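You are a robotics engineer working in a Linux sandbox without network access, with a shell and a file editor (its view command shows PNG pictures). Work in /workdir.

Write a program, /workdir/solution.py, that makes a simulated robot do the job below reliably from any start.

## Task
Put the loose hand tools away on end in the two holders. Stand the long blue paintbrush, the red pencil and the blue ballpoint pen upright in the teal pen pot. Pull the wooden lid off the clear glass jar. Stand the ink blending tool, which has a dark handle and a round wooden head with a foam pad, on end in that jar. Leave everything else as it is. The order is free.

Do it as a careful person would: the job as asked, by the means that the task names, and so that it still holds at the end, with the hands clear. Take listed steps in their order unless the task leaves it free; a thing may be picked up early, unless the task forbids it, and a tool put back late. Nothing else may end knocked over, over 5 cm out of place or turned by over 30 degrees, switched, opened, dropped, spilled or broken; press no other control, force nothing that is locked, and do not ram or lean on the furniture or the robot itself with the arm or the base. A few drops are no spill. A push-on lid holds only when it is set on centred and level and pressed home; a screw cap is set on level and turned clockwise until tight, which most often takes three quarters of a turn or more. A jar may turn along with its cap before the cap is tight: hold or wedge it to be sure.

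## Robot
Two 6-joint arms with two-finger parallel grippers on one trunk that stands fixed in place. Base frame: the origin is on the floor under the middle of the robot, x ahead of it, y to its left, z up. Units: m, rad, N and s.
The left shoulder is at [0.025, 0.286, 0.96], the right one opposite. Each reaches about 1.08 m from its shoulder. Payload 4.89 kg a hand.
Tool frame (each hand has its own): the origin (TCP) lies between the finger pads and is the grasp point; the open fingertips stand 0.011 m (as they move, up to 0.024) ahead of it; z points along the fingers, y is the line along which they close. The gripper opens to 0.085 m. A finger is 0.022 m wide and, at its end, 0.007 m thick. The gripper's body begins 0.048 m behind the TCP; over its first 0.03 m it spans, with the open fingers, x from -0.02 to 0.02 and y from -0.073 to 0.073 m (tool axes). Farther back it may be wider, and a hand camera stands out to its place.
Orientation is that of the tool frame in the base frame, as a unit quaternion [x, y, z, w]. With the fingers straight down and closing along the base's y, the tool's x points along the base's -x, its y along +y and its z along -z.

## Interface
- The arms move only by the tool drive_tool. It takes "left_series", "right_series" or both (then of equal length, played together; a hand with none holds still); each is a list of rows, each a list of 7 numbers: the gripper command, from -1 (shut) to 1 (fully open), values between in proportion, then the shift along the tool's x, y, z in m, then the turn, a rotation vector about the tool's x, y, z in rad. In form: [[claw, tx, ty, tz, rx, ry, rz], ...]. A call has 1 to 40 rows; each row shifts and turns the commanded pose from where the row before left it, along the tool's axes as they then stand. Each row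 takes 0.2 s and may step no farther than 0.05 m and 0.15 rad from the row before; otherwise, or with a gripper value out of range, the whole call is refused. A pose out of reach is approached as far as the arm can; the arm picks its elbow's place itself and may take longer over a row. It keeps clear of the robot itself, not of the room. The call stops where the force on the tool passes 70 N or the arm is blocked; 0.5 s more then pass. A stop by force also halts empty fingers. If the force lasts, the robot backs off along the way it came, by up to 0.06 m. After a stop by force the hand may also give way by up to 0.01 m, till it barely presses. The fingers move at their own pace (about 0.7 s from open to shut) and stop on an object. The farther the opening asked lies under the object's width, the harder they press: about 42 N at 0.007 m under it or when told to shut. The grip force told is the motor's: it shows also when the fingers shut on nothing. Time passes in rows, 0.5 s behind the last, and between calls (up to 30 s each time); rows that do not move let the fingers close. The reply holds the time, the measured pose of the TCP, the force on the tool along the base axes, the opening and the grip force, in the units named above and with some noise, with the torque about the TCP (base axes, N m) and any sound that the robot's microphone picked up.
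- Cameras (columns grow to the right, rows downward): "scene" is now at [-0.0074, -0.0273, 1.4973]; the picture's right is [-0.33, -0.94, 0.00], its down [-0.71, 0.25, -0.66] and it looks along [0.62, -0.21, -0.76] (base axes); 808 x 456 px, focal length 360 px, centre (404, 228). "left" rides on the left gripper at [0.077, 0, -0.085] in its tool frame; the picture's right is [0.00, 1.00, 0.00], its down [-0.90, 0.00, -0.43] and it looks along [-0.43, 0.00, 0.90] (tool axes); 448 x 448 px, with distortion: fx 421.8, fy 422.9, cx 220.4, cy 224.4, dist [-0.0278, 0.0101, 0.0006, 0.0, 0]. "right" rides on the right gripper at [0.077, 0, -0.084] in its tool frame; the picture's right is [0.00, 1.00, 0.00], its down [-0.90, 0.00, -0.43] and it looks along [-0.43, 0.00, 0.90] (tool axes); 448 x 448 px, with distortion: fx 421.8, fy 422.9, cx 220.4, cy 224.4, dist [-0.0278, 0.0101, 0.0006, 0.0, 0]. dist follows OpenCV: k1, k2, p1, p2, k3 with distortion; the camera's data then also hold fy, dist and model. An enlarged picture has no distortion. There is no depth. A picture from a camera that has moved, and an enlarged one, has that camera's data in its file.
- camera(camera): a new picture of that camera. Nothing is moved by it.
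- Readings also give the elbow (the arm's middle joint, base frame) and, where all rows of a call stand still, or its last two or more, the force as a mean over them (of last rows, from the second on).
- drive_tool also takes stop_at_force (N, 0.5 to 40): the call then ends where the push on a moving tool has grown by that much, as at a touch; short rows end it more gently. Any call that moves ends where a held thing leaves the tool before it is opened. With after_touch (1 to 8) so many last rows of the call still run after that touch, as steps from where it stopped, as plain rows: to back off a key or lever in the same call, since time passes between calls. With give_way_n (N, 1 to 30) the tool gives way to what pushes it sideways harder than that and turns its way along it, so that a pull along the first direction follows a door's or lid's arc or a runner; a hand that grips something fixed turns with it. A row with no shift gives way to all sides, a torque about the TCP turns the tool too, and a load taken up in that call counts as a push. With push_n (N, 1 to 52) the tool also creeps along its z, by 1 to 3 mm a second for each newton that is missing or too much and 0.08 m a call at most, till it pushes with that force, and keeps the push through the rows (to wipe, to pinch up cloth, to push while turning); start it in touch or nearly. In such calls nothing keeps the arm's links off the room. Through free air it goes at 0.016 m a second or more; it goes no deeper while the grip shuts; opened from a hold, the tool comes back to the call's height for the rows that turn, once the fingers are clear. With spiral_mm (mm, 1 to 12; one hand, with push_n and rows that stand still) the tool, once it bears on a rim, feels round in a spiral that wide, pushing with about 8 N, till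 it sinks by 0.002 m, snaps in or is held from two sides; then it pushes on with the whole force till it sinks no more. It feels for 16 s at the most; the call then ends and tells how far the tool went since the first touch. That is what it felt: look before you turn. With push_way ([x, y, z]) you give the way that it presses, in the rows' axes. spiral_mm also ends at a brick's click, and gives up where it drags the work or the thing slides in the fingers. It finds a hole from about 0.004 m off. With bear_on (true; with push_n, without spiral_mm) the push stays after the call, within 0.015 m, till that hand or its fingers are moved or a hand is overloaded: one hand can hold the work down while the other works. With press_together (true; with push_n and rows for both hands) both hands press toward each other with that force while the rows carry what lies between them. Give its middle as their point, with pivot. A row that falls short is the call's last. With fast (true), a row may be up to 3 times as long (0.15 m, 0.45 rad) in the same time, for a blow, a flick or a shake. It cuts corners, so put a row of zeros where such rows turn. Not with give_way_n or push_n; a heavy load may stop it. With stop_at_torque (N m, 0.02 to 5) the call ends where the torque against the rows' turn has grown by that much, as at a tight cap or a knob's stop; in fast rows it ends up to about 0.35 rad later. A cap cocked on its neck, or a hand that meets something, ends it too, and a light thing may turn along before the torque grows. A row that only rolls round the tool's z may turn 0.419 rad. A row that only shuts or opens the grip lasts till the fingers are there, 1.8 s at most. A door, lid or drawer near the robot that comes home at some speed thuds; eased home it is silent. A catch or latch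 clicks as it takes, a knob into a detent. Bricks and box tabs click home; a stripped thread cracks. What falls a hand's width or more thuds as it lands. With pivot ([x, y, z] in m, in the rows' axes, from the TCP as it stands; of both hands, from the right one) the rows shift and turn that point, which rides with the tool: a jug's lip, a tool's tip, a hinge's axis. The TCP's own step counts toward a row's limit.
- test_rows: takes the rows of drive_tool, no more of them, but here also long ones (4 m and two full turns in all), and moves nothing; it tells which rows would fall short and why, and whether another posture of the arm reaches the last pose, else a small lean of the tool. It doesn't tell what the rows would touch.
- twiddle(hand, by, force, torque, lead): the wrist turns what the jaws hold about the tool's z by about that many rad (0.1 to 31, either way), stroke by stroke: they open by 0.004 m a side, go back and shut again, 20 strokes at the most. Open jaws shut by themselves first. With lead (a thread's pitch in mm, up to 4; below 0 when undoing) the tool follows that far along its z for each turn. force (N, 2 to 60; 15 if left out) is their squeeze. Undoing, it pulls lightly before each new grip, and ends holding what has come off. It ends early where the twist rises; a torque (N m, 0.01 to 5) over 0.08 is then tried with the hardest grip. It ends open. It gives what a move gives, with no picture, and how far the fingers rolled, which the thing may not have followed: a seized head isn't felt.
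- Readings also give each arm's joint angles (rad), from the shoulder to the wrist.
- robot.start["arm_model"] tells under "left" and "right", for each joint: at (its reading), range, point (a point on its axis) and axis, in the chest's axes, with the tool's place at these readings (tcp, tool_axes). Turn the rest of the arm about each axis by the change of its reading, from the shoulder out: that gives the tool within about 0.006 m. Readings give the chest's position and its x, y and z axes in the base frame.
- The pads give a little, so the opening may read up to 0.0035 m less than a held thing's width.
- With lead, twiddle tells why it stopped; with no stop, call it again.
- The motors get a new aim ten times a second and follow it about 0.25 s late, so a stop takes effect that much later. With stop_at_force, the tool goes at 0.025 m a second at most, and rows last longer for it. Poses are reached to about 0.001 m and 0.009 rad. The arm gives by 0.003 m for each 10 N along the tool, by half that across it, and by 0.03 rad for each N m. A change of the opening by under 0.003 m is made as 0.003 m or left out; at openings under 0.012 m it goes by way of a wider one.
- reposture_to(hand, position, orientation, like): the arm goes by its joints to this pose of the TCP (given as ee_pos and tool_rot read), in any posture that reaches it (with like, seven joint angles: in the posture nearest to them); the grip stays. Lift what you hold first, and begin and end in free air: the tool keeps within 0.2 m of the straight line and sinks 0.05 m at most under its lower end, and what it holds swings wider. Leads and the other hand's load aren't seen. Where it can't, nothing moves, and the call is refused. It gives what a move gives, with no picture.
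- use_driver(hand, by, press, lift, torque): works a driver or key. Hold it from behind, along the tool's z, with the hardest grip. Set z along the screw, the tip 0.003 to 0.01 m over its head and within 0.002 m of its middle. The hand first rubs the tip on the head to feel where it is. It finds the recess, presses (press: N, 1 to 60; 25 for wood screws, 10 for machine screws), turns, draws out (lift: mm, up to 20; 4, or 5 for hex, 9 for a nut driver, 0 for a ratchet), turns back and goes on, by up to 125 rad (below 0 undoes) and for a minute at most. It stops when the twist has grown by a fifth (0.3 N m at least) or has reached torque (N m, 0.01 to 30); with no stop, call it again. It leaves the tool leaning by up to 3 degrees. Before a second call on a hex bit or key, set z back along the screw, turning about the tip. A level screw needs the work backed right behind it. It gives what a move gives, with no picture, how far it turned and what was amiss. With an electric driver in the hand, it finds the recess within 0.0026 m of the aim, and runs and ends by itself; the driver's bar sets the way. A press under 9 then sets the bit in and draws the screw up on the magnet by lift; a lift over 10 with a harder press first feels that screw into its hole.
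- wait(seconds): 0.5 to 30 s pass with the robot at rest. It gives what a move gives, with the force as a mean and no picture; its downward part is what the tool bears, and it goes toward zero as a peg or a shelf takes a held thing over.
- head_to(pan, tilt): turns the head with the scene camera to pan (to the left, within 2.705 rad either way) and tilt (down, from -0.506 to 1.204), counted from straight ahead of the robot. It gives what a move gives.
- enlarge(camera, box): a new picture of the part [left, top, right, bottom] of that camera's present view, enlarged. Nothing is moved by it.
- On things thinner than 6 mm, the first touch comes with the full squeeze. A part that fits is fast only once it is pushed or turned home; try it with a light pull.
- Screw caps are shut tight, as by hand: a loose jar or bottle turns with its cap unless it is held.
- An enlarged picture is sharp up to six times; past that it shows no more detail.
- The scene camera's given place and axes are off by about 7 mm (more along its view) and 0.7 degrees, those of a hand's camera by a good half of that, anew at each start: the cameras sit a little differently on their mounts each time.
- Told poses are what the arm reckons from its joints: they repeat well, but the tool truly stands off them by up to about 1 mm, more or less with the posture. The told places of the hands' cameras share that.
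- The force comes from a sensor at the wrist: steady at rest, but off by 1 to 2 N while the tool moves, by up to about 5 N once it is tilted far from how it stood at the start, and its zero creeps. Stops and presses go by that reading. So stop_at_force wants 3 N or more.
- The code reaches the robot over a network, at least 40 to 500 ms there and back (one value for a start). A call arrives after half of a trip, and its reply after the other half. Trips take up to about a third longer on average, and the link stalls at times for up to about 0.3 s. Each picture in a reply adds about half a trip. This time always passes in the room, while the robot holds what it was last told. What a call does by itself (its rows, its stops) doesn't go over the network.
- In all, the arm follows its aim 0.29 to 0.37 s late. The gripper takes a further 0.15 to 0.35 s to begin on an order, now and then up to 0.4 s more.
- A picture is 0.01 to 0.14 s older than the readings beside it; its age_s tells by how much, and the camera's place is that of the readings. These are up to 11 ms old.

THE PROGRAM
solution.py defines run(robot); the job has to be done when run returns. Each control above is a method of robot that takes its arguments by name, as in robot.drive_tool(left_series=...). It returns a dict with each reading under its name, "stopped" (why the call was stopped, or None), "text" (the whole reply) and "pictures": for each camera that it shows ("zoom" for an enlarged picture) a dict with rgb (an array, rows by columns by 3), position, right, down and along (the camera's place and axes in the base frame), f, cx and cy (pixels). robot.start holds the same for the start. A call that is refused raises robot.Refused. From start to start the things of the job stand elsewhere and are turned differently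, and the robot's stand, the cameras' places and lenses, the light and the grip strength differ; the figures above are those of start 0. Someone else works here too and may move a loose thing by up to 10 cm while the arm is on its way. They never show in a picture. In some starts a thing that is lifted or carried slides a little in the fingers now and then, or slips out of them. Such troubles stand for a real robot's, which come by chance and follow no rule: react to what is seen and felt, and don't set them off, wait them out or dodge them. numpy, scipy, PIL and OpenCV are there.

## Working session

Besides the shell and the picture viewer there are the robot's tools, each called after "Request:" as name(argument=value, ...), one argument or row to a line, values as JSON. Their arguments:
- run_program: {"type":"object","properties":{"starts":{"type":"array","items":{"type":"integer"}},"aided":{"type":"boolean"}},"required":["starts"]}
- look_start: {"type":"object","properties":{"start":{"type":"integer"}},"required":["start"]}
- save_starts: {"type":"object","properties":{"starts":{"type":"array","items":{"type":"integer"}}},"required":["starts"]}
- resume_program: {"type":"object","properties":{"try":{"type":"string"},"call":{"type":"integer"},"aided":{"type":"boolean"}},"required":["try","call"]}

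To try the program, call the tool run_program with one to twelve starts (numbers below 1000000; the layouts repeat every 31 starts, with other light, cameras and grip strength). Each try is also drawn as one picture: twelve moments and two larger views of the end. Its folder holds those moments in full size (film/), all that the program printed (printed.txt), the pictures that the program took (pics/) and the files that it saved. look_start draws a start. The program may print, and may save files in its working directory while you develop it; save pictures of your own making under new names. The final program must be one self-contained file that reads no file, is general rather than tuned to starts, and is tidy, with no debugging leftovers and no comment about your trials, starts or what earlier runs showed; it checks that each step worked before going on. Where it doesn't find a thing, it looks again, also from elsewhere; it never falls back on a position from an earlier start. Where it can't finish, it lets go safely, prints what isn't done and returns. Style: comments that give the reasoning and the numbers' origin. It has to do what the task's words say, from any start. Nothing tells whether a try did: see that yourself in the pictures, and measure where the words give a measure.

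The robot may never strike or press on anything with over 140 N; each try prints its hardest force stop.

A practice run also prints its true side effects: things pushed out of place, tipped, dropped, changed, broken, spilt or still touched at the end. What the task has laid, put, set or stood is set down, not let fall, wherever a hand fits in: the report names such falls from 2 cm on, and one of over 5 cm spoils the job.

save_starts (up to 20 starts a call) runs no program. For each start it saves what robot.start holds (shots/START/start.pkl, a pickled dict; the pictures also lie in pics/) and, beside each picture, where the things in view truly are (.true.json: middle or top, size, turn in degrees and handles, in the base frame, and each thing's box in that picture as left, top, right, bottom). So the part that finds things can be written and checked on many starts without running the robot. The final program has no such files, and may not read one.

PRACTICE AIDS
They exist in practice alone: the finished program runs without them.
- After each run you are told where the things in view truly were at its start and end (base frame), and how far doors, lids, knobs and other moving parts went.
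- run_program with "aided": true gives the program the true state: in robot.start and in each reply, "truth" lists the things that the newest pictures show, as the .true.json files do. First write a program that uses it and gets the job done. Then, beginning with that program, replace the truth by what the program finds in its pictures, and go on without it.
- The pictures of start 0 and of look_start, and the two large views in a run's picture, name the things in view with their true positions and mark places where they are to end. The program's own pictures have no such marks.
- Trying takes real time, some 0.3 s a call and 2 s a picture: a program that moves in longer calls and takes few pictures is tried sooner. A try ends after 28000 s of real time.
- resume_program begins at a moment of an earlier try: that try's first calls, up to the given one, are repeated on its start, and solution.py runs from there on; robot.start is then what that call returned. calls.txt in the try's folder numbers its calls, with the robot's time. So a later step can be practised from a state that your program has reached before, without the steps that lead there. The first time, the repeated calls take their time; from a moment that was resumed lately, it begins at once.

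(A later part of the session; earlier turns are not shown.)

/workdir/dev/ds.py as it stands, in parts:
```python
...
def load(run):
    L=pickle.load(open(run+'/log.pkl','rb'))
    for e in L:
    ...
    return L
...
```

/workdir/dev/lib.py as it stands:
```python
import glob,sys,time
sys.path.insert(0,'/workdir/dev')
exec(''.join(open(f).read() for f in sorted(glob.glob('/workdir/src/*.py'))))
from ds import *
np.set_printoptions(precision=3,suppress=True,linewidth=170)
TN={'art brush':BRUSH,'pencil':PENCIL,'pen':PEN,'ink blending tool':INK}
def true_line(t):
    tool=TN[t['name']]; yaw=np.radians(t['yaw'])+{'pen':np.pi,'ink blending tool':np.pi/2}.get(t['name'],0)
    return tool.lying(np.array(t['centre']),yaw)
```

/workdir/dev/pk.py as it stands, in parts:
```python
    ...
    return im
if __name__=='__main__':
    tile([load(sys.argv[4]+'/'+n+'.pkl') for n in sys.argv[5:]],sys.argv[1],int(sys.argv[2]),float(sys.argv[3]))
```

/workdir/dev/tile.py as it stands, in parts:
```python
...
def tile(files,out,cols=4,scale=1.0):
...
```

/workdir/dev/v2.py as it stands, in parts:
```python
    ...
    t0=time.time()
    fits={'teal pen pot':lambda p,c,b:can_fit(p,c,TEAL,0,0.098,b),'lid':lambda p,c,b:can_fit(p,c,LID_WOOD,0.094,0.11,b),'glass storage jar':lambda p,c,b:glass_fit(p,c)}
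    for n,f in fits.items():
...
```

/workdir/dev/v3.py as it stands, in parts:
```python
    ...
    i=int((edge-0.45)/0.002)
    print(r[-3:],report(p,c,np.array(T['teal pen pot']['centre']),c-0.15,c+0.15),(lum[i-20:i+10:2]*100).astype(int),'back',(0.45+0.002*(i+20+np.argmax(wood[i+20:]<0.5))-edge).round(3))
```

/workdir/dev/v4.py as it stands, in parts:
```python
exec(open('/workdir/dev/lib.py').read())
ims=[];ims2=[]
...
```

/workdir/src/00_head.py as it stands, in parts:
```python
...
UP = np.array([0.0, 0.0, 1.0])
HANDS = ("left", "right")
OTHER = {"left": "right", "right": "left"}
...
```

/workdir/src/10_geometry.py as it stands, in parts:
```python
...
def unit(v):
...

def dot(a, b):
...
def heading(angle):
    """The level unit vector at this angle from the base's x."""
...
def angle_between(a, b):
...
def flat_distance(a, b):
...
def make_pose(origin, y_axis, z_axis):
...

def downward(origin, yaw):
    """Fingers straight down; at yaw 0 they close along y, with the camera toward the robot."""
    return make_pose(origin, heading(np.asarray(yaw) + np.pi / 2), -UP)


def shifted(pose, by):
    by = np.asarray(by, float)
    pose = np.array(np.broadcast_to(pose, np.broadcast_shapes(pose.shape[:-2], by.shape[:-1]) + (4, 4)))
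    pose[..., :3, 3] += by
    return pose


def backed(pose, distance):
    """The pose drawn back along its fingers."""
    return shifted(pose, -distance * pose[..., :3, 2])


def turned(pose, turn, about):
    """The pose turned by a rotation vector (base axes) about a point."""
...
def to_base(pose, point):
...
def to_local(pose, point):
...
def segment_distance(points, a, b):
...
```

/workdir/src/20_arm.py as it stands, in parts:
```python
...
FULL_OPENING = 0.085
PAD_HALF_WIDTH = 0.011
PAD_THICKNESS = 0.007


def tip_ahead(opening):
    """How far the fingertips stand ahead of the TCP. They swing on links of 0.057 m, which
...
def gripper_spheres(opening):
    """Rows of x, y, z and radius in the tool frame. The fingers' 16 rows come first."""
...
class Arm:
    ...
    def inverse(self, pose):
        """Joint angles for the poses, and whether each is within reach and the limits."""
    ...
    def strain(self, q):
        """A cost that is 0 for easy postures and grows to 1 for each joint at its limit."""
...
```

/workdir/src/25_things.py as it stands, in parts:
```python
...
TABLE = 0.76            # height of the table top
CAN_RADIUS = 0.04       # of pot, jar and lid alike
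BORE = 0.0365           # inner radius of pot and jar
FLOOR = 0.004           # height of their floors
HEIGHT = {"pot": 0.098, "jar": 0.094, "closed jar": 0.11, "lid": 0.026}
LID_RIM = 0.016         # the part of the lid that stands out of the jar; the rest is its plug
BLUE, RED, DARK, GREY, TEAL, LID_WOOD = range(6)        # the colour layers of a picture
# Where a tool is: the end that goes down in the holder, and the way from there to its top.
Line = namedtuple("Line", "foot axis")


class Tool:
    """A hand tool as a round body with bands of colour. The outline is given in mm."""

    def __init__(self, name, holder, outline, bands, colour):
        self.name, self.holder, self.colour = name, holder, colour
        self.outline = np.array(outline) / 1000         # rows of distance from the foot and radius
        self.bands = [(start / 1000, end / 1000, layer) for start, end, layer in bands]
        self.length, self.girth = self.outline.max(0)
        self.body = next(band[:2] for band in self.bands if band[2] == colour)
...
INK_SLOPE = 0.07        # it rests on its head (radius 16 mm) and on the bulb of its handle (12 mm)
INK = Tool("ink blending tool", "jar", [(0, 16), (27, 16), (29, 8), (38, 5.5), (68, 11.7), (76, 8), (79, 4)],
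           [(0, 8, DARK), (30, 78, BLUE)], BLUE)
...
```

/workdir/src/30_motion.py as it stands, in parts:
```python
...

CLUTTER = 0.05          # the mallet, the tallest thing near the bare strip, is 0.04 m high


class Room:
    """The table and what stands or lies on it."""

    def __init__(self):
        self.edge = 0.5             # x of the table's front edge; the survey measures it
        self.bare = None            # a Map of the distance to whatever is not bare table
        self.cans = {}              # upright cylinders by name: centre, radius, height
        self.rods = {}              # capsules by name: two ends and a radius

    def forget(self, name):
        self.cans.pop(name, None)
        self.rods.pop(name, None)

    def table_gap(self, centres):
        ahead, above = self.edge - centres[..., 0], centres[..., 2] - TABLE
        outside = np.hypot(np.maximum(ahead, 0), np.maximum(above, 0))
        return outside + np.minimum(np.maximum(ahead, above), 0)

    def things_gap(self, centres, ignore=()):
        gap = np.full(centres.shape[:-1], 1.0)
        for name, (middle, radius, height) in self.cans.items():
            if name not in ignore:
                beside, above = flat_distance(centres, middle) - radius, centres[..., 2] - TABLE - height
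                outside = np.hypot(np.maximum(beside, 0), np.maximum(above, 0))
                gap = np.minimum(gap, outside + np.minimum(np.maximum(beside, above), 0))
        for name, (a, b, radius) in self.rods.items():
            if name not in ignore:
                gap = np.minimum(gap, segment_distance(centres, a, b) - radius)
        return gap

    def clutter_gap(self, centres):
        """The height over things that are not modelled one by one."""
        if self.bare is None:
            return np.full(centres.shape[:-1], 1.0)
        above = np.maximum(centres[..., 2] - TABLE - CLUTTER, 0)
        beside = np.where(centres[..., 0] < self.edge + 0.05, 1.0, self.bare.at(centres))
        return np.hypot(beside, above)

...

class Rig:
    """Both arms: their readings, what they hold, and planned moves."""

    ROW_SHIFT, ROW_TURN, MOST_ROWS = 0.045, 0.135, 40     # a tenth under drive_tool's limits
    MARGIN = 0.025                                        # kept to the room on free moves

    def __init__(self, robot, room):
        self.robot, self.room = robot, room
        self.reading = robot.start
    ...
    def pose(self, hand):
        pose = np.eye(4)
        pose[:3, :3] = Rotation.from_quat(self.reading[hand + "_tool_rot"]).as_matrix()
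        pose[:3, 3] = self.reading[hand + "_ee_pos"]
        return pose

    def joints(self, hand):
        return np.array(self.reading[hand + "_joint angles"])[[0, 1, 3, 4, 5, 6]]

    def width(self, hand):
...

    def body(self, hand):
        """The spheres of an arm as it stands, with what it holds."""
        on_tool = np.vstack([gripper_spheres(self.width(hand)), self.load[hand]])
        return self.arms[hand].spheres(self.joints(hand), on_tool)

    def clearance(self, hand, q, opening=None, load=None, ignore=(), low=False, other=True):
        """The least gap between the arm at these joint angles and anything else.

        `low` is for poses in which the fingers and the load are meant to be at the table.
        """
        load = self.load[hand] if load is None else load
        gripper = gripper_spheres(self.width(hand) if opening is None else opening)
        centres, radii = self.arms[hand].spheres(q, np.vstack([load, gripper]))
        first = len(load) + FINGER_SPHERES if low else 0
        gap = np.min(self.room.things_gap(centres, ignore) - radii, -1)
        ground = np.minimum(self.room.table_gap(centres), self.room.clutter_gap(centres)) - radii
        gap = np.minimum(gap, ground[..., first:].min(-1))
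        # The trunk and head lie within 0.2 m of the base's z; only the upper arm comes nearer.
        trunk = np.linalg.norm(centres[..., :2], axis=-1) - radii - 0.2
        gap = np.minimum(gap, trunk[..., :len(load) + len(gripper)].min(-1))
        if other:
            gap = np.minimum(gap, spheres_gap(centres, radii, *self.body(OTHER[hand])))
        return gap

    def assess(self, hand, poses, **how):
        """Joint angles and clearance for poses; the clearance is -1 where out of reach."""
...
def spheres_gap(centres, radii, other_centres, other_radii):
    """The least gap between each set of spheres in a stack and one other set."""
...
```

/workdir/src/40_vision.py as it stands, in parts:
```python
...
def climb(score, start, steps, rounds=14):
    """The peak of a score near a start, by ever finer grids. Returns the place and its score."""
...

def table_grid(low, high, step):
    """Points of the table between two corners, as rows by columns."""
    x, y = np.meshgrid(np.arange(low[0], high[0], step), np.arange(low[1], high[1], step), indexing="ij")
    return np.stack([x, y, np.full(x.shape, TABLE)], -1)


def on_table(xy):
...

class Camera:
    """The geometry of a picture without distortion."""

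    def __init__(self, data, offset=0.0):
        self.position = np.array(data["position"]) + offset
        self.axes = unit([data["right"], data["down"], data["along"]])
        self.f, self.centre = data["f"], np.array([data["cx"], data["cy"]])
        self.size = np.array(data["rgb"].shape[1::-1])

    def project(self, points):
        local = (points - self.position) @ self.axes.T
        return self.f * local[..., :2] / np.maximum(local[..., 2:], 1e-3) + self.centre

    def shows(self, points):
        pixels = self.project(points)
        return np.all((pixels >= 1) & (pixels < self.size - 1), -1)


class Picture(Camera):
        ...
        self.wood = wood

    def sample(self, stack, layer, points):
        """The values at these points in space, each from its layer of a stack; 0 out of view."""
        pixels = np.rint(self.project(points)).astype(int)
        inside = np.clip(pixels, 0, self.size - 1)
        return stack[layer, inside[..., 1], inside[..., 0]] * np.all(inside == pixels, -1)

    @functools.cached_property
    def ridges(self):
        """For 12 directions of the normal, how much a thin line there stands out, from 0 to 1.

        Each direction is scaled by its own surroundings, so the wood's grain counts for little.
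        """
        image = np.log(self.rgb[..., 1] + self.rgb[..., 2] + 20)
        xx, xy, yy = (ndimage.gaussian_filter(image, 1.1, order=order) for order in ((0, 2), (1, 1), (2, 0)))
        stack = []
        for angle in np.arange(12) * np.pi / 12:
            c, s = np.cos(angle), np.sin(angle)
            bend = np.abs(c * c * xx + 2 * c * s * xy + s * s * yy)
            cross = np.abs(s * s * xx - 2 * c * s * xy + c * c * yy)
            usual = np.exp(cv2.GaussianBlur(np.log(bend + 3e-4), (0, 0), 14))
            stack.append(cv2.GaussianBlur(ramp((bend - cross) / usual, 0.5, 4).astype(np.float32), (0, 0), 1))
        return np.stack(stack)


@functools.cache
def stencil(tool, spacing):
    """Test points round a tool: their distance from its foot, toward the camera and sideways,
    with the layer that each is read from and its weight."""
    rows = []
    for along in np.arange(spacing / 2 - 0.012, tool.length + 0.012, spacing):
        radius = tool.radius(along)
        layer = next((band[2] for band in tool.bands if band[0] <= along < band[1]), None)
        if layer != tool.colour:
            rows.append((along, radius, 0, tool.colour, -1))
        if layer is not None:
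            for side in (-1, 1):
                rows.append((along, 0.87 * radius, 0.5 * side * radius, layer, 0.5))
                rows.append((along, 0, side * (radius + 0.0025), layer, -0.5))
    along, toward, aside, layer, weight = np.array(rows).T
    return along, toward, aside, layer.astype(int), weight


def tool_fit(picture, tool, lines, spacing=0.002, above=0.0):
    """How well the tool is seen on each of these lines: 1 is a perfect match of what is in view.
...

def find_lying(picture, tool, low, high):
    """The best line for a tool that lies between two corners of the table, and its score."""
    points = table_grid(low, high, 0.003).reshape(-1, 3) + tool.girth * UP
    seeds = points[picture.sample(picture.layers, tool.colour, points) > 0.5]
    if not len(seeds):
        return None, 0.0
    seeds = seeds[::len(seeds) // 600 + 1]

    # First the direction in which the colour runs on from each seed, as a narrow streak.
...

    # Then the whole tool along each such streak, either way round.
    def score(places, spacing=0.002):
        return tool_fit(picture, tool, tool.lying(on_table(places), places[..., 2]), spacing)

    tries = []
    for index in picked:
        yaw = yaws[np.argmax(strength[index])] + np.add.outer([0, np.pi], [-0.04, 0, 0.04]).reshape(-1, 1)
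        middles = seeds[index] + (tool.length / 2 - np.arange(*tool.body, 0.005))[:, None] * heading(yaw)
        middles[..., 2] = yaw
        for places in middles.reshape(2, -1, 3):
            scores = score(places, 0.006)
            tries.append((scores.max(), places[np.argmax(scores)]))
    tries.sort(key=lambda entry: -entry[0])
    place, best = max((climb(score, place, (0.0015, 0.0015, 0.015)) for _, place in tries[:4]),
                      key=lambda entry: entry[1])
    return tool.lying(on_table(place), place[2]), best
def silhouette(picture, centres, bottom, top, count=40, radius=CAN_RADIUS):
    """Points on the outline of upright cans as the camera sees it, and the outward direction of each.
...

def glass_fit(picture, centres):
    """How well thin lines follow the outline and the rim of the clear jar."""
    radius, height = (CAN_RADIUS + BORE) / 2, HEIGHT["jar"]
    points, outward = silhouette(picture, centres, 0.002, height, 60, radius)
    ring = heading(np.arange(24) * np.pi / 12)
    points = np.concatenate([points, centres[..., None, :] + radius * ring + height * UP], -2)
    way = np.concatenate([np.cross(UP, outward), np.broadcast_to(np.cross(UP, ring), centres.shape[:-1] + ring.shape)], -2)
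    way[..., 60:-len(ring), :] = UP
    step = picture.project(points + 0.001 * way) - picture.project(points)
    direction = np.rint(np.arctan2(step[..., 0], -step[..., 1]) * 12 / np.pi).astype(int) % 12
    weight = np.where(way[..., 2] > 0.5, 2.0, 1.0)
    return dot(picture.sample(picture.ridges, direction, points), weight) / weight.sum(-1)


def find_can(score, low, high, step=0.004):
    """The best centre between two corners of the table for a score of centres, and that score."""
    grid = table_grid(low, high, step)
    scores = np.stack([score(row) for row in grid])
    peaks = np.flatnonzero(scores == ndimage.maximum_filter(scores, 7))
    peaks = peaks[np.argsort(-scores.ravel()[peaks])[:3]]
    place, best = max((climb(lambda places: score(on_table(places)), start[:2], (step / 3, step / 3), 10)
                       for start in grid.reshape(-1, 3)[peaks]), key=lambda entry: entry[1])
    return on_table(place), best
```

View /workdir/view/a.png

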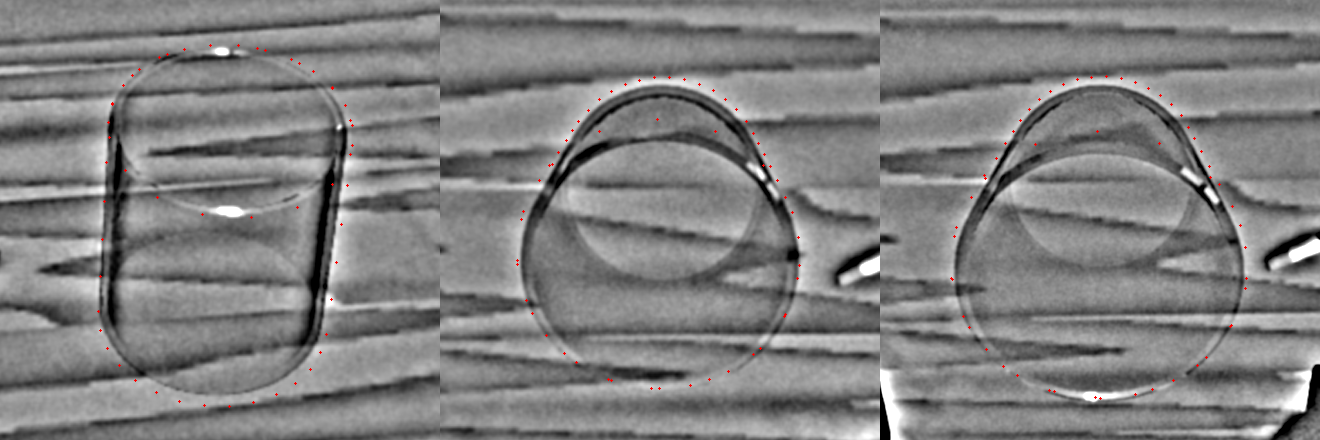

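```bash
cd /workdir && python3 - <<'E'
p='/workdir/src/25_things.py'; s=open(p).read()
a=s.index('class Tool:')
s=s[:a]+'''# An upright cylinder on the table. A solid one has a bore below 0.
Can = namedtuple("Can", "centre height bore")


class Tool:
    """A hand tool as a round body with bands of colour, given in mm from its foot.

    outline: rows of distance and radius. bands: rows of start, end, layer and weight, the main
    colour first; a weight below 0 speaks against that layer. grip: where the fingers take it
    for the holder, far enough up to keep them over the rim. balance: where they take it to turn it.
    """

    def __init__(self, name, holder, outline, bands, grip, balance, either_end=False, slope=0.0):
        self.name, self.holder, self.slope = name, holder, slope
        self.outline = np.array(outline) / 1000
        self.bands = [(start / 1000, end / 1000, layer, weight) for start, end, layer, weight in bands]
        self.grip, self.balance = grip / 1000, balance / 1000
        self.length, self.girth = self.outline.max(0)
        self.colour = bands[0][2]
        self.upside_down = None
        if either_end:
            length = outline[-1][0]
            self.upside_down = Tool(name, holder, [(length - at, radius) for at, radius in outline[::-1]],
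                                    [(length - end, length - start, *rest) for start, end, *rest in bands],
                                    grip, length - balance)

    def radius(self, along):
        return np.interp(along, *self.outline.T)

    def point(self, line, along):
        return line.foot + np.asarray(along)[..., None] * line.axis

    def middle(self, line):
        return self.point(line, self.length / 2)

    def points(self, line, count=12):
        """Points along its axis; for a stack of lines, along the last axis but one."""
        return line.foot[..., None, :] + np.linspace(0, self.length, count)[:, None] * line.axis[..., None, :]

    def spheres(self, line):
        return np.column_stack([self.points(line), self.radius(np.linspace(0, self.length, 12))])

    def reverse(self, line):
        """The same place, told from the other end."""
        return Line(self.point(line, self.length), -line.axis)

    def lying(self, middle, yaw):
        """The line of the tool at rest on the table."""
        axis = np.cos(self.slope) * heading(yaw) - np.sin(self.slope) * UP
        foot = np.asarray(middle) - self.length / 2 * axis
        foot[..., 2] = TABLE + self.girth
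        return Line(foot, axis)


# The ink tool stands on its foam. It lies on its head and the bulb of its handle, hence the slope.
INK = Tool("ink blending tool", "jar", [(0, 16), (27, 16), (29, 8), (38, 5.5), (68, 11.7), (76, 8), (79, 4)],
           [(42, 78, BLUE, 1), (28, 42, BLUE, 0.3), (0, 8, DARK, 2), (12, 26, DARK, -1)],
           grip=68, balance=18, slope=0.07)
PEN = Tool("pen", "pot", [(0, 1), (18, 4.7), (134, 4.8), (142, 3)],
           [(53, 134, BLUE, 1), (18, 53, DARK, 1), (5, 18, GREY, 0.7)], grip=124, balance=66, either_end=True)
PENCIL = Tool("pencil", "pot", [(0, 3.5), (157, 3.8), (172, 0.5)],
              [(23, 157, RED, 1), (9, 23, GREY, 1)], grip=150, balance=86, either_end=True)
# The brush goes in bristles up, so that they are not bent.
BRUSH = Tool("paintbrush", "pot", [(0, 1.6), (140, 4.5), (165, 4), (170, 3), (210, 3), (225, 1)],
             [(0, 165, BLUE, 1), (165, 196, GREY, 1)], grip=180, balance=125)

# From short to long, so that the hand is above what stands in the pot already.
TOOLS = (INK, PEN, PENCIL, BRUSH)


'''
open(p,'w').write(s)

p='/workdir/src/30_motion.py'; s=open(p).read()
a=s.index('CLUTTER = '); b=s.index('class Rig:')
s=s[:a]+'''CLUTTER = 0.05          # the mallet, the tallest thing near the bare strip, is 0.04 m high


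def box_gap(beside, above):
    """The signed distance to a solid, from those to its side and to its top."""
    return np.hypot(np.maximum(beside, 0), np.maximum(above, 0)) + np.minimum(np.maximum(beside, above), 0)


class Room:
    """The table and what stands or lies on it."""

    def __init__(self):
        # The things of the job are on a bare strip between the table's front edge and the craft
        # things behind. Until the survey has measured both, all ahead counts as cluttered table.
        self.edge = self.back = 0.45
        self.cans = {}              # a Can for "pot", "jar" and, once it is off, "lid"
        self.tools = {}             # a Tool and its Line by name

    def ground_gap(self, centres):
        x, z = centres[..., 0], centres[..., 2] - TABLE
        return np.minimum(box_gap(self.edge - x, z), box_gap(self.back - x, z - CLUTTER))

    def things_gap(self, centres, ignore=()):
        gap = np.full(centres.shape[:-1], 1.0)
        for name, can in self.cans.items():
            if name not in ignore:
                out = flat_distance(centres, can.centre)
                beside = np.maximum(out - CAN_RADIUS, can.bore - out)
                gap = np.minimum(gap, box_gap(beside, centres[..., 2] - TABLE - can.height))
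        for name, (tool, line) in self.tools.items():
            if name not in ignore:
                ends = tool.point(line, [tool.girth / 2, tool.length - tool.girth / 2])
                gap = np.minimum(gap, segment_distance(centres, *ends) - tool.girth)
        return gap

    def free_radius(self, points, ignore=()):
        """How far these points of the table are from the borders of the strip and all that is on it."""
        points = on_table(points) + 0.005 * UP
        gap = np.minimum(points[..., 0] - self.edge, self.back - points[..., 0])
        for name, can in self.cans.items():
            if name not in ignore:
                gap = np.minimum(gap, flat_distance(points, can.centre) - CAN_RADIUS)
        return np.minimum(gap, self.things_gap(points, ignore))

    def spots(self, step):
        """A grid of points on the strip, as far to each side as the arms work in comfort."""
        return table_grid((self.edge + 0.05, -0.72), (self.back - 0.04, 0.46), step).reshape(-1, 3)


'''+s[b:]
s=s.replace("ground = np.minimum(self.room.table_gap(centres), self.room.clutter_gap(centres)) - radii\n        gap = np.minimum(gap, ground[..., first:].min(-1))",
"gap = np.minimum(gap, (self.room.ground_gap(centres) - radii)[..., first:].min(-1))")
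open(p,'w').write(s)

p='/workdir/src/40_vision.py'; s=open(p).read()
a=s.index('def table_grid'); b=s.index('class Camera:')
helpers=s[a:b]; s=s[:a]+s[b:]
a=s.index('@functools.cache\ndef stencil'); b=s.index('def find_lying')
s=s[:a]+'''@functools.cache
def stencil(tool, spacing):
    """Test points round a tool: their distance from its foot, toward the camera and sideways,
    with the layer that each is read from and its weight."""
    rows = []
    for along in np.arange(spacing / 2 - 0.012, tool.length + 0.012, spacing):
        radius = tool.radius(along)
        layer, weight = next((band[2:] for band in tool.bands if band[0] <= along < band[1]), (None, 0))
        if layer != tool.colour:
            rows.append((along, radius, 0, tool.colour, -1))
        for side in (-1, 1):
            if weight:
                rows.append((along, 0.87 * radius, 0.5 * side * radius, layer, weight / 2))
            if weight > 0:
                rows.append((along, 0, side * (radius + 0.0025), layer, -weight / 2))
    along, toward, aside, layer, weight = np.array(rows).T
    return along, toward, aside, layer.astype(int), weight


def tool_fit(picture, tool, lines, spacing=0.002, part=(-1, 1)):
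    """How well the tool is seen on each of these lines; 1 is a perfect match.

    Only the `part` between two distances from its foot counts. What lies outside the picture
    counts a little against a line, so that a whole view beats a glimpse.
    """
    along, toward, aside, layer, weight = stencil(tool, spacing)
    weight = weight * (along > part[0]) * (along < part[1])
    foot, axis = np.broadcast_arrays(lines.foot, lines.axis)
    side = unit(np.cross(axis, picture.position - tool.middle(lines)))
    frame = np.stack([axis, np.cross(side, axis), side], -2)
    points = foot[..., None, :] + np.column_stack([along, toward, aside]) @ frame
    wanted = np.maximum(weight, 0)
    in_view = picture.shows(points) @ wanted
    return picture.sample(picture.layers, layer, points) @ weight / (0.7 * in_view + 0.3 * wanted.sum())


'''+s[b:]
s=s.replace("np.arange(*tool.body, 0.005)","np.arange(*tool.bands[0][:2], 0.005)")
a=s.index('def glass_fit'); b=s.index('def find_can')
s=s[:a]+'''def glass_fit(picture, centres):
    """How well thin lines follow the sides, the base and the rim of the clear jar.

    The darkest lines are those of the inner wall. The sides cross the grain and count double.
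    """
    outline, outward = silhouette(picture, centres, 0.003, HEIGHT["jar"] - 0.005, 50, BORE)
    ring = np.broadcast_to(heading(np.arange(40) * np.pi / 20), centres.shape[:-1] + (40, 3))
    rim = centres[..., None, :] + (CAN_RADIUS + BORE) / 2 * ring + HEIGHT["jar"] * UP
    points = np.concatenate([outline[..., :25, :], rim, outline[..., 50:, :]], -2)
    way = np.concatenate([np.cross(UP, outward[..., :25, :]), np.cross(UP, ring), 0 * outward[..., 50:, :] + UP], -2)
    step = picture.project(points + 0.001 * way) - picture.project(points)
    direction = np.rint(np.arctan2(step[..., 0], -step[..., 1]) * 12 / np.pi).astype(int) % 12
    weight = 1 + way[..., 2]
    return dot(picture.sample(picture.ridges, direction, points), weight) / weight.sum(-1)


'''+s[b:]
s+='''def find_held(picture, tool, pose, expected):
    """The line of a held tool in the hand's frame, and its score.

    Between the flat pads it can only slide along them and swing about their closing direction.
    """
    grip = dot(tip_ahead(0) * UP - expected.foot, expected.axis)
    across = np.cross([0, 1, 0], expected.axis)

    def local(places):
        slide, shift, swing = np.moveaxis(places[..., None], -2, 0)
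        axis = np.cos(swing) * expected.axis + np.sin(swing) * across
        return Line(tool.point(expected, grip) + shift * across - (grip + slide) * axis, axis)

    def score(places, spacing=0.002):
        fit = tool_fit(picture, tool, line_to_base(pose, local(places)), spacing, (-1, grip - 0.012))
        return fit - 2 * np.abs(places[..., 0]) - 2 * np.abs(places[..., 1])    # small slides are likelier

    places = np.array(list(itertools.product(np.arange(-0.04, 0.041, 0.005), np.arange(-0.009, 0.01, 0.003),
                                             np.arange(-0.7, 0.7, 0.025))))
    place, best = climb(score, places[np.argmax(score(places, 0.006))], (0.002, 0.0015, 0.01))
    return local(place), best


def find_upright(picture, tool, centre, expected=None):
    """The line of a tool that stands in the holder at this centre, and its score."""
    height = HEIGHT[tool.holder]
    part = (height, 1) if tool.holder == "pot" else (-1, 1)      # the pot hides the lower part

    def lines(places):
        foot = on_table(centre[:2] + places[..., :2]) + FLOOR * UP
        return Line(foot, unit(on_table(centre[:2] + places[..., 2:]) + height * UP - foot))

    def score(places, spacing=0.002):
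        found = lines(places)
        out = np.maximum(np.linalg.norm(places[..., :2], axis=-1), np.linalg.norm(places[..., 2:], axis=-1))
        fit = tool_fit(picture, tool, found, spacing, part) - 30 * np.maximum(out - BORE, 0)
        # One view leaves the depth open; of equal fits, take the one nearest to how it was left.
        axis = UP if expected is None else expected.axis
        return fit - 0.1 * angle_between(found.axis, axis)

    feet, tops = (np.arange(-0.036, 0.037, step) for step in (0.009, 0.004))
    places = np.array(list(itertools.product(feet, feet, tops, tops)))
    places = places[np.maximum(np.hypot(*places.T[:2]), np.hypot(*places.T[2:])) < BORE + 0.002]
    place, best = climb(score, places[np.argmax(score(places, 0.006))], (0.003, 0.003, 0.0015, 0.0015), 8)
    return lines(place), best


'''
open(p,'w').write(s)

p='/workdir/src/25_things.py'; s=open(p).read()
s=s.replace("class Tool:",helpers.rstrip('\n')+'''


def line_to_base(pose, line):
    return Line(to_base(pose, line.foot), to_base(pose, line.axis) - pose[..., :3, 3])


def line_to_local(pose, line):
    return Line(to_local(pose, line.foot), to_local(pose, line.axis + pose[..., :3, 3]))


class Tool:''')
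s=s.replace('''Line = namedtuple("Line", "foot axis")


# An upright''','''Line = namedtuple("Line", "foot axis")
# An upright''')
open(p,'w').write(s)

p='/workdir/src/10_geometry.py'; s=open(p).read()
a=s.index('def downward'); b=s.index('def shifted')
s=s[:a]+'''def reaching(origin, azimuth, tilt=0.0, flip=1):
    """The hand with its fingers tilted from straight down toward an azimuth, closing on a level
    line. The camera is on the upper side, or with flip -1 on the lower."""
    tilt, flip, way = np.asarray(tilt)[..., None], np.asarray(flip)[..., None], heading(azimuth)
    return make_pose(origin, flip * np.cross(way, UP), np.sin(tilt) * way - np.cos(tilt) * UP)


def azimuth_of(v):
    return np.arctan2(v[..., 1], v[..., 0])


def combinations(*choices):
    """Every combination of the choices, as one flat array for each."""
    return [grid.ravel() for grid in np.meshgrid(*choices, indexing="ij")]


def circle(count):
    return np.arange(count) * 2 * np.pi / count


'''+s[b:]
s=s.replace("return shifted(pose, -distance * pose[..., :3, 2])","return shifted(pose, -np.asarray(distance)[..., None] * pose[..., :3, 2])")
open(p,'w').write(s)
E
cat > src/50_plan.py <<'E'
# ---------------------------------------------------------------------------------------------
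# Plans. Each lists the ways to do a step, drops those out of reach or too tight, and takes the
# cheapest. A cost of 1 is about one joint at its limit, or a bare touch with something.
# ---------------------------------------------------------------------------------------------

EMPTY = np.zeros((0, 4))
HOVER = 0.045           # the hand takes its last look from this height over a tool
LIFT = 0.018            # the jar is carried just clear of the lying rods, which are 0.01 m thick
SIDE_RUN = 0.09         # the side hand starts this far back, with its fingertips clear of the jar
PULL = 0.035            # the lid's plug is 0.01 m long
LEAN_OFFSET = 0.013     # a rod's foot goes this far off the middle, toward the rim that it leans on

# The heights of the fingertips when a hand takes a can from above. On the closed jar they stay
# 0.003 m above the glass.
TIP_HEIGHT = {"lid": HEIGHT["closed jar"] - LID_RIM + 0.003, "jar": HEIGHT["jar"] - 0.022}

Grip = namedtuple("Grip", "hand tool along tilt flip")
Insertion = namedtuple("Insertion", "cost above down leaned away")
Opening = namedtuple("Opening", "top_hand grip way side")


def working_opening(tool, along):
    """The opening with which the fingers go round a tool: 0.012 m to spare on either side."""
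    return 2 * tool.radius(along) + 0.024


def release_opening(tool):
    """In the jar there is room for only 0.004 m a side."""
    return 2 * tool.radius(tool.grip) + (0.008 if tool.holder == "jar" else 0.022)


def pick_pose(grip, line):
    """The hand on a tool. At a lying one the pads' lowest corner ends 0.001 m over the table."""
    point = grip.tool.point(line, grip.along)
    tip = tip_ahead(2 * grip.tool.radius(grip.along))
    if np.all(line.axis[..., 2] > 0.9):             # it stands, so `tilt` can tell the hand's azimuth
        return backed(reaching(point, grip.tilt), tip - PAD_HALF_WIDTH)
    pose = reaching(point, azimuth_of(-line.axis), grip.tilt, grip.flip)
    inset = np.minimum(point[..., 2] - TABLE - 0.001, PAD_HALF_WIDTH) / (np.cos(grip.tilt) + np.sin(grip.tilt))
    if grip.tilt:       # as far from the pad's lower edge as from its end
        pose = shifted(pose, (PAD_HALF_WIDTH - inset)[..., None] * grip.flip * pose[..., :3, 0])
    return backed(pose, tip - inset)


def standing_pose(held, foot, azimuth):
    """The hand that holds a tool upright on this foot, with its fingers closing along an azimuth."""
    across = unit(np.cross(held.axis, np.cross([0, 1, 0], held.axis)))
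    return make_pose(foot, heading(azimuth), UP) @ np.linalg.inv(make_pose(held.foot, across, held.axis))


def can_pose(centre, what, azimuth, tilt, flip):
    return backed(reaching(centre + TIP_HEIGHT[what] * UP, azimuth, tilt, flip), tip_ahead(2 * CAN_RADIUS))


class Planner:
    """Chooses hands, grips and places."""

    def __init__(self, rig):
        self.rig, self.room = rig, rig.room

    def rate(self, hand, stages, least=0.008, **how):
        """The cost of moves, each given by the same stages; infinite where one is not possible."""
        q, gap = self.rig.assess(hand, np.stack(np.broadcast_arrays(*stages), -3), **how)
        gap = gap.min(-1)
        cost = self.rig.arms[hand].strain(q).max(-1) + np.clip(1 - gap / 0.03, 0, 1) ** 2
        unwound = np.ptp(q[..., 5], axis=-1) < np.pi    # the last joint cannot pass its limit
        return np.where((gap >= least) & unwound, cost, np.inf)

    def effort(self, hand, poses, near=None):
        """A small cost for turning the joints far from where they are, or from another pose."""
        arm = self.rig.arms[hand]
        start = self.rig.joints(hand) if near is None else arm.inverse(near)[0]
        return 0.1 * np.abs(arm.inverse(poses)[0] - start).max(-1)

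    def viewpoint(self, hand, points, distances, slants, ignore=(), near=None, extra=None):
        """The cost and the pose for the hand's camera to look at these points.

        `slants` are the angles of the line of sight from straight down. `extra` adds a cost for
        the poses and the lines of sight.
        """
        azimuth, slant, distance, flip = combinations(circle(24), slants, distances, (1, -1))
        sight = np.sin(slant)[:, None] * heading(azimuth) - np.cos(slant)[:, None] * UP
        eye = (points.min(0) + points.max(0)) / 2 - distance[:, None] * sight
        poses = reaching(eye, azimuth, slant + flip * SQUINT, flip)
        poses = shifted(poses, -poses[:, :3, :3] @ CAMERA_PLACE)
        cost = self.rate(hand, [poses], 0.025, opening=FULL_OPENING) + self.effort(hand, poses, near) + 0.5 * slant
        usable = np.flatnonzero(np.isfinite(cost))
        if not len(usable):
            return np.inf, None
        share = np.linspace(0.03, 0.9, 24)[:, None, None]
        rays = points + share * (eye[usable, None, None] - points)
        centres, radii = self.rig.body(OTHER[hand], loaded=False)
        blocked = self.room.things_gap(rays, ignore) < 0.005
        blocked |= np.any(np.linalg.norm(rays[..., None, :] - centres, axis=-1) < radii + 0.005, -1)
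        cost = cost[usable] + 6 * blocked.any(1).mean(-1) + distance[usable]
        if extra:
            cost += extra(poses[usable], sight[usable])
        return cost.min(), poses[usable[np.argmin(cost)]]

    def insertion(self, hand, tool, held, near=None):
        """The cheapest way to stand a held tool in its holder."""
        holder = self.room.cans[tool.holder]
        inside = [name for name, (_, line) in self.room.tools.items()
                  if name != tool.name and flat_distance(line.foot, holder.centre) < CAN_RADIUS]
        if tool.holder == "jar":
            # The fingers reach into the jar aslant, so the tool goes a little beyond its middle.
            azimuth, offset = combinations(circle(24), (0, 0.004, 0.008))
            fingers = standing_pose(held, holder.centre, azimuth)[:, :3, 2]
            toward, lean, cost = unit(fingers * [1, 1, 0]), 0.0, 10 * offset
        else:
            # A rod is leaned until it nearly rests on the rim, best away from the robot, where
            # it is out of the way of the next. The steeper it stands, the less its foot slides.
            azimuth, lean_azimuth = combinations(circle(24), circle(12))
            toward, offset = heading(lean_azimuth), np.full(len(azimuth), LEAN_OFFSET)
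            lean = np.arctan((BORE - tool.girth - LEAN_OFFSET - 0.002) / (holder.height - FLOOR))
            cost = 0.15 * (1 - toward[:, 0])
        foot = holder.centre + offset[:, None] * toward + FLOOR * UP
        down = standing_pose(held, foot, azimuth)
        leaned = turned(down, lean * np.cross(UP, toward), foot)
        tops = [other.point(line, other.length)[2] for other, line in map(self.room.tools.get, inside)]
        above = shifted(down, (max([TABLE + holder.height] + tops) + 0.02 - TABLE) * UP)
        if tool.holder == "jar":
            away = shifted(down, 0.06 * UP)
            stages = [above, down, shifted(down, 0.01 * UP)]
        else:
            away = shifted(backed(leaned, 0.055), 0.015 * UP)
            stages = [above, down, leaned, away]
        cost = cost + self.rate(hand, stages, 0.002, load=EMPTY, opening=release_opening(tool), ignore=[tool.name])
        if inside:
            others = [name for name in [*self.room.cans, *self.room.tools] if name not in inside]
            rods = np.concatenate([tool.points(line_to_base(pose, held), 24) for pose in (down, leaned)], -2)
            gap = self.room.things_gap(rods, others).min(-1) - tool.girth
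            cost = cost + 2 * np.clip(1 - gap / 0.014, 0, 2) ** 2
        if near is not None:
            cost = cost + self.effort(hand, above, near)
        best = np.argmin(cost)
        return Insertion(cost[best], above[best], down[best], leaned[best], away[best])

    def rate_pick(self, grip, lines):
        pose = pick_pose(grip, lines)
        return self.rate(grip.hand, [shifted(pose, HOVER * UP), pose], low=True, load=EMPTY,
                         opening=working_opening(grip.tool, grip.along), ignore=[grip.tool.name])

    def rate_hold(self, grip, line):
        """The cost of putting the tool into its holder from this grip."""
        held = line_to_local(pick_pose(grip, line), line)
        return self.insertion(grip.hand, grip.tool, held).cost

    @staticmethod
    def grips(tool, line, hands=HANDS):
        """The grips for putting a tool away, each with the line as it counts it and a cost.

        The hand leans by the same angle to the table when it picks a tool up as to the level
        when it has stood it on end. A level hand would bring the wrist down to the table.
        """
        if np.all(line.axis[..., 2] > 0.9):
            return [(Grip(hand, tool, tool.grip, azimuth, 1), line, 0.0) for hand in hands for azimuth in circle(8)]
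        tilts = (1.05, 1.15, 1.25) if tool.holder == "jar" else (0.0, 0.3, 0.5, 0.7)
        ends = [(tool, line, 0.0)] + ([(tool.upside_down, tool.reverse(line), 0.25)] if tool.upside_down else [])
        return [(Grip(hand, end, end.grip, tilt, flip), end_line, cost + 0.2 * tilt)
                for hand, (end, end_line, cost), tilt, flip in itertools.product(hands, ends, tilts, (1, -1))]

    def direct(self, tool, line, hands=HANDS):
        """The cheapest grip that takes a tool from the table to its holder: cost, grip and line."""
        best = np.inf, None, None
        for grip, end_line, cost in self.grips(tool, line, hands):
            cost += self.rate_pick(grip, end_line)
            if cost < best[0]:
                cost += self.rate_hold(grip, end_line)
            if cost < best[0]:
                best = cost, grip, end_line
        return best

    def free_lines(self, tool, margin):
        """Lines on which the tool could be laid, and a cost for being near other things."""
        spots = self.room.spots(0.04)
        index, yaw = combinations(np.arange(len(spots)), circle(18))
        lines = tool.lying(spots[index], yaw)
        room = self.room.free_radius(tool.points(lines, 6), [tool.name]).min(-1) - tool.girth
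        free = room > margin
        return Line(lines.foot[free], lines.axis[free]), 0.5 * np.clip(1 - room[free] / 0.07, 0, 1)

    def relay(self, tool, line):
        """A grip that turns or moves the tool to where a direct grip is easy: cost, grip, new line."""
        lines, cost = self.free_lines(tool, 0.025)
        onward = np.full(len(cost), np.inf)
        sample = tool.lying(on_table(tool.middle(line)), 0.0)
        for (grip, ends, extra), (_, end, _) in zip(self.grips(tool, lines), self.grips(tool, sample)):
            if grip.flip == 1:
                extra += self.rate_hold(grip, end)
                open_to_gain = np.flatnonzero(extra < onward)
                if len(open_to_gain):
                    picks = self.rate_pick(grip, Line(ends.foot[open_to_gain], ends.axis[open_to_gain]))
                    onward[open_to_gain] = np.minimum(onward[open_to_gain], extra + picks)
        cost = cost + onward + flat_distance(tool.middle(lines), tool.middle(line))
        order = np.argsort(cost)[:400]
        lines, cost = Line(lines.foot[order], lines.axis[order]), cost[order]
        best = np.inf, None, None
        for hand, tilt, flip in itertools.product(HANDS, (0.0, 0.35, -0.35), (1, -1)):
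            grip = Grip(hand, tool, tool.balance, tilt, flip)
            first = self.rate_pick(grip, line) + abs(tilt)
            if first < best[0] and len(cost):
                total = first + cost + self.rate_pick(grip, lines)
                index = np.argmin(total)
                if total[index] < best[0]:
                    best = total[index], grip, Line(lines.foot[index], lines.axis[index])
        return best

    def laying(self, hand, tool, held):
        """A pose in which the hand can lay its tool on a free part of the table, or None."""
        lines, cost = self.free_lines(tool, 0.015)
        best = np.inf, None
        for flip in (1, -1):
            across = flip * unit(np.cross(UP, lines.axis))
            poses = make_pose(lines.foot, across, lines.axis) @ np.linalg.inv(make_pose(held.foot, [0, 1, 0], held.axis))
            total = cost + self.effort(hand, poses) + self.rate(hand, [shifted(poses, HOVER * UP), poses], low=True)
            if len(total) and total.min() < best[0]:
                best = total.min(), poses[np.argmin(total)]
        return best[1]

    def top_grips(self, hand, centre, what):
        """Poses that take the jar or its lid from above, and their costs, the cheapest first."""
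        azimuth, tilt, flip = combinations(circle(18), (0.0, 0.25, 0.5), (1, -1))
        poses = can_pose(centre, what, azimuth, tilt, flip)
        cost = self.rate_top(hand, poses) + tilt + np.where((tilt == 0) & (flip == -1), np.inf, 0)
        order = [index for index in np.argsort(cost) if np.isfinite(cost[index])]
        return poses[order], cost[order]

    def rate_top(self, hand, poses):
        return self.rate(hand, [backed(poses, 0.085), shifted(poses, PULL * UP), poses],
                         opening=FULL_OPENING, load=EMPTY, ignore=["jar"], other=False)

    def jar_way(self, hand, grip, start, goal):
        """The corners of a low way for the jar, which keeps its turn, or None."""
        if flat_distance(start, goal) < 0.001:
            return [start]
        vias = np.vstack([(start + goal) / 2, self.room.spots(0.025)])
        share = np.linspace(0, 1, 20)[:, None]
        ways = np.concatenate([start + share * (vias[:, None] - start), vias[:, None] + share * (goal - vias[:, None])], 1)
        rods = [name for name, (tool, line) in self.room.tools.items() if tool.points(line)[:, 2].max() < TABLE + 0.008]
        room = self.room.free_radius(ways, ["jar"] + rods) - CAN_RADIUS
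        need = np.minimum(0.015, np.minimum(room[:, :1], room[:, -1:]) - 0.002)
        over_rods = np.mean(self.room.free_radius(ways, ["jar"]) - CAN_RADIUS < need, 1)
        cost = flat_distance(vias, start) + flat_distance(vias, goal) + over_rods - np.minimum(room, 0.04).mean(1)
        usable = np.flatnonzero(np.all(room >= need, 1))
        for index in usable[np.argsort(cost[usable])][:12]:
            poses = shifted(grip, ways[index] - start + LIFT * UP)
            if np.isfinite(self.rate(hand, list(poses), opening=FULL_OPENING, load=EMPTY, ignore=["jar"], other=False)):
                return [start, vias[index], goal]
        return None

    def opening(self):
        """How to open the jar: one hand takes the lid from above, the other the glass from the side.

        If both cannot get at it where it stands, the upper hand first carries it between them.
        """
        home = self.room.cans["jar"].centre
        spots = self.room.spots(0.025)
        room = self.room.free_radius(spots, ["jar"]) - CAN_RADIUS
        spots, room = np.vstack([home, spots[room > 0.015]]), np.append(1, room[room > 0.015])
        carrying = np.where(np.arange(len(spots)), 0.6, 0) + flat_distance(spots, home) + np.clip(1 - room / 0.04, 0, 1) / 2
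        index, azimuth, tilt = combinations(np.arange(len(spots)), circle(24), (1.31, 1.2))
        sides = backed(reaching(spots[index] + 0.047 * UP, azimuth, tilt), 0.005)
        best = np.inf, None
        for top_hand in HANDS:
            side_hand = OTHER[top_hand]
            grips, grip_cost = self.top_grips(top_hand, home, "lid")
            if not len(grips):
                continue
            costs = carrying[index] + self.rate(side_hand, [backed(sides, SIDE_RUN), sides],
                                                opening=FULL_OPENING, ignore=["jar"], other=False)
            for choice in np.argsort(costs)[:150]:
                if costs[choice] + grip_cost[0] >= best[0]:
                    break
                spot, side = spots[index[choice]], sides[choice]
                tops = shifted(grips, spot - home)
                gap = self.between_arms(top_hand, [tops, shifted(tops, PULL * UP)], [side, backed(side, SIDE_RUN)])
                total = costs[choice] + grip_cost + self.rate_top(top_hand, tops) + np.clip(1 - gap / 0.03, 0, 1) ** 2
                total[gap < 0.004] = np.inf
                pick = np.argmin(total)
                way = self.jar_way(top_hand, grips[pick], home, spot) if total[pick] < best[0] else None
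                if way:
                    best = total[pick], Opening(top_hand, grips[pick], way, side)
        return best[1]

    def between_arms(self, hand, stages, other_poses):
        """The least gap between one arm in stacks of poses and the other arm in a few poses."""
        def body(name, poses):
            arm = self.rig.arms[name]
            return arm.spheres(arm.inverse(np.stack(poses, -3))[0], gripper_spheres(FULL_OPENING))

        centres, radii = body(OTHER[hand], other_poses)
        return spheres_gap(*body(hand, stages), centres.reshape(-1, 3), np.tile(radii, len(centres))).min(-1)

    def lid_rest(self, hand, grip, start, keep_free):
        """A pose for laying the lid on the table, well away from all else, or None.

        `grip` is the hand's pose when the lid is on the jar at `start`.
        """
        spots = self.room.spots(0.03)
        room = np.minimum(self.room.free_radius(spots), self.room.things_gap(spots + 0.005 * UP) - 0.01)
        apart = self.room.things_gap(spots + 0.005 * UP)
        for a, b in zip(keep_free, keep_free[1:]):
            lane = segment_distance(spots, a, b) - CAN_RADIUS
            room, apart = np.minimum(room, lane), np.minimum(apart, lane)
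        usable = np.flatnonzero(room > CAN_RADIUS + 0.012)
        index, turn = combinations(usable, (0, -0.7, 0.7, -1.4, 1.4))
        drop = HEIGHT["closed jar"] - HEIGHT["lid"]
        poses = shifted(turned(grip, turn[:, None] * UP, start), spots[index] - start - drop * UP)
        cost = (self.rate(hand, [shifted(poses, 0.06 * UP), poses], low=True, opening=FULL_OPENING, load=EMPTY)
                + 2 * np.clip(1 - apart[index] / 0.17, 0, 1) + flat_distance(spots[index], start) + 0.1 * np.abs(turn))
        return poses[np.argmin(cost)] if np.isfinite(cost).any() else None

    def jar_move(self, start, goal):
        """The hand, its grip and the way for carrying the open jar, or None."""
        options = []
        for hand in HANDS:
            grips, cost = self.top_grips(hand, start, "jar")
            if len(grips):
                cost = cost + self.rate_top(hand, shifted(grips, goal - start)) + self.effort(hand, grips)
                options += [(cost[index], hand, grips[index]) for index in np.flatnonzero(np.isfinite(cost))]
        for _, hand, grip in sorted(options, key=lambda option: option[0])[:20]:
            way = self.jar_way(hand, grip, start, goal)
            if way:
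                return hand, grip, way
        return None


E
python3 - <<'E'
p='/workdir/src/20_arm.py'; s=open(p).read()
s=s.replace("PAD_THICKNESS = 0.007\n","""CAMERA_PLACE = np.array([0.077, 0, -0.085])
SQUINT = 0.365          # from the fingers' direction to the middle of the view that they leave free
""")
open(p,'w').write(s)
p='/workdir/src/30_motion.py'; s=open(p).read()
s=s.replace('''    def body(self, hand):
        """The spheres of an arm as it stands, with what it holds."""
        on_tool = np.vstack([gripper_spheres(self.width(hand)), self.load[hand]])
''','''    def body(self, hand, loaded=True):
        """The spheres of an arm as it stands, with or without what it holds."""
        on_tool = np.vstack([gripper_spheres(self.width(hand))] + loaded * [self.load[hand]])
''')
open(p,'w').write(s)
p='/workdir/src/50_plan.py'; s=open(p).read()
s=s.replace("""    inset = np.minimum(point[..., 2] - TABLE - 0.001, PAD_HALF_WIDTH) / (np.cos(grip.tilt) + np.sin(grip.tilt))
    if grip.tilt:       # as far from the pad's lower edge as from its end
        pose = shifted(pose, (PAD_HALF_WIDTH - inset)[..., None] * grip.flip * pose[..., :3, 0])
""","""    inset = np.minimum(point[..., 2] - TABLE - 0.001, PAD_HALF_WIDTH) / (np.cos(grip.tilt) + abs(np.sin(grip.tilt)))
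    # A tilted pad meets the tool as far from its lower edge as from its end.
    upward = np.sign(grip.tilt) * grip.flip * pose[..., :3, 0]
    pose = shifted(pose, (PAD_HALF_WIDTH - inset)[..., None] * upward)
""")
open(p,'w').write(s)
E
cat > dev/cover.py <<'E'
exec(open('/workdir/dev/lib.py').read())
import json,pickle
def world(s):
    class R: start=pickle.load(open(f'/workdir/shots/{s}/start.pkl','rb'))
    T={}
    for c in ('scene','left','right'):
        for t in json.load(open(f'/workdir/shots/{s}/pics/000_{c}.true.json'))['things']: T[t['name']]=t
    room=Room(); rig=Rig(R,room); rig.reading=dict(R.start)
    room.edge=T['ink blending tool']['centre'][0]-0.185; room.back=room.edge+0.30
    room.cans['pot']=Can(on_table(T['teal pen pot']['centre']),0.098,BORE); room.cans['jar']=Can(on_table(T['glass storage jar']['centre']),0.11,-1)
    for n,tool in TN.items():
        if n in T: room.tools[tool.name]=(tool,true_line(T[n]))
    for h,sd in (('left',1),('right',-1)): put(rig,h,reaching(np.array([0.53,sd*0.49,1.1]),np.pi+sd*0.4))
    return room,rig,Planner(rig)
def put(rig,h,P):
    q=rig.arms[h].inverse(P)[0]; rig.reading[h+'_joint angles']=np.insert(q,2,0); rig.reading[h+'_ee_pos']=P[:3,3]; rig.reading[h+'_tool_rot']=Rotation.from_matrix(P[:3,:3]).as_quat()
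def main(s):
    room,rig,pl=world(s); out='%2d'%s; t0=time.time()
    o=pl.opening(); home=room.cans['jar'].centre
    if o is None: out+=' NO OPENING'
    else:
        spot=o.way[-1]; room.cans['jar']=Can(spot,0.094,BORE); P0=rig.pose(OTHER[o.top_hand]); put(rig,OTHER[o.top_hand],o.side)
        rest=pl.lid_rest(o.top_hand,shifted(o.grip,spot-home),spot,o.way+o.way[-1:]); put(rig,OTHER[o.top_hand],P0)
        out+=' top %s carry %.2f tilt %2.0f'%(o.top_hand[0],flat_distance(spot,home),np.degrees(angle_between(o.grip[:3,2],-UP)))
        if rest is None: out+=' NO REST'
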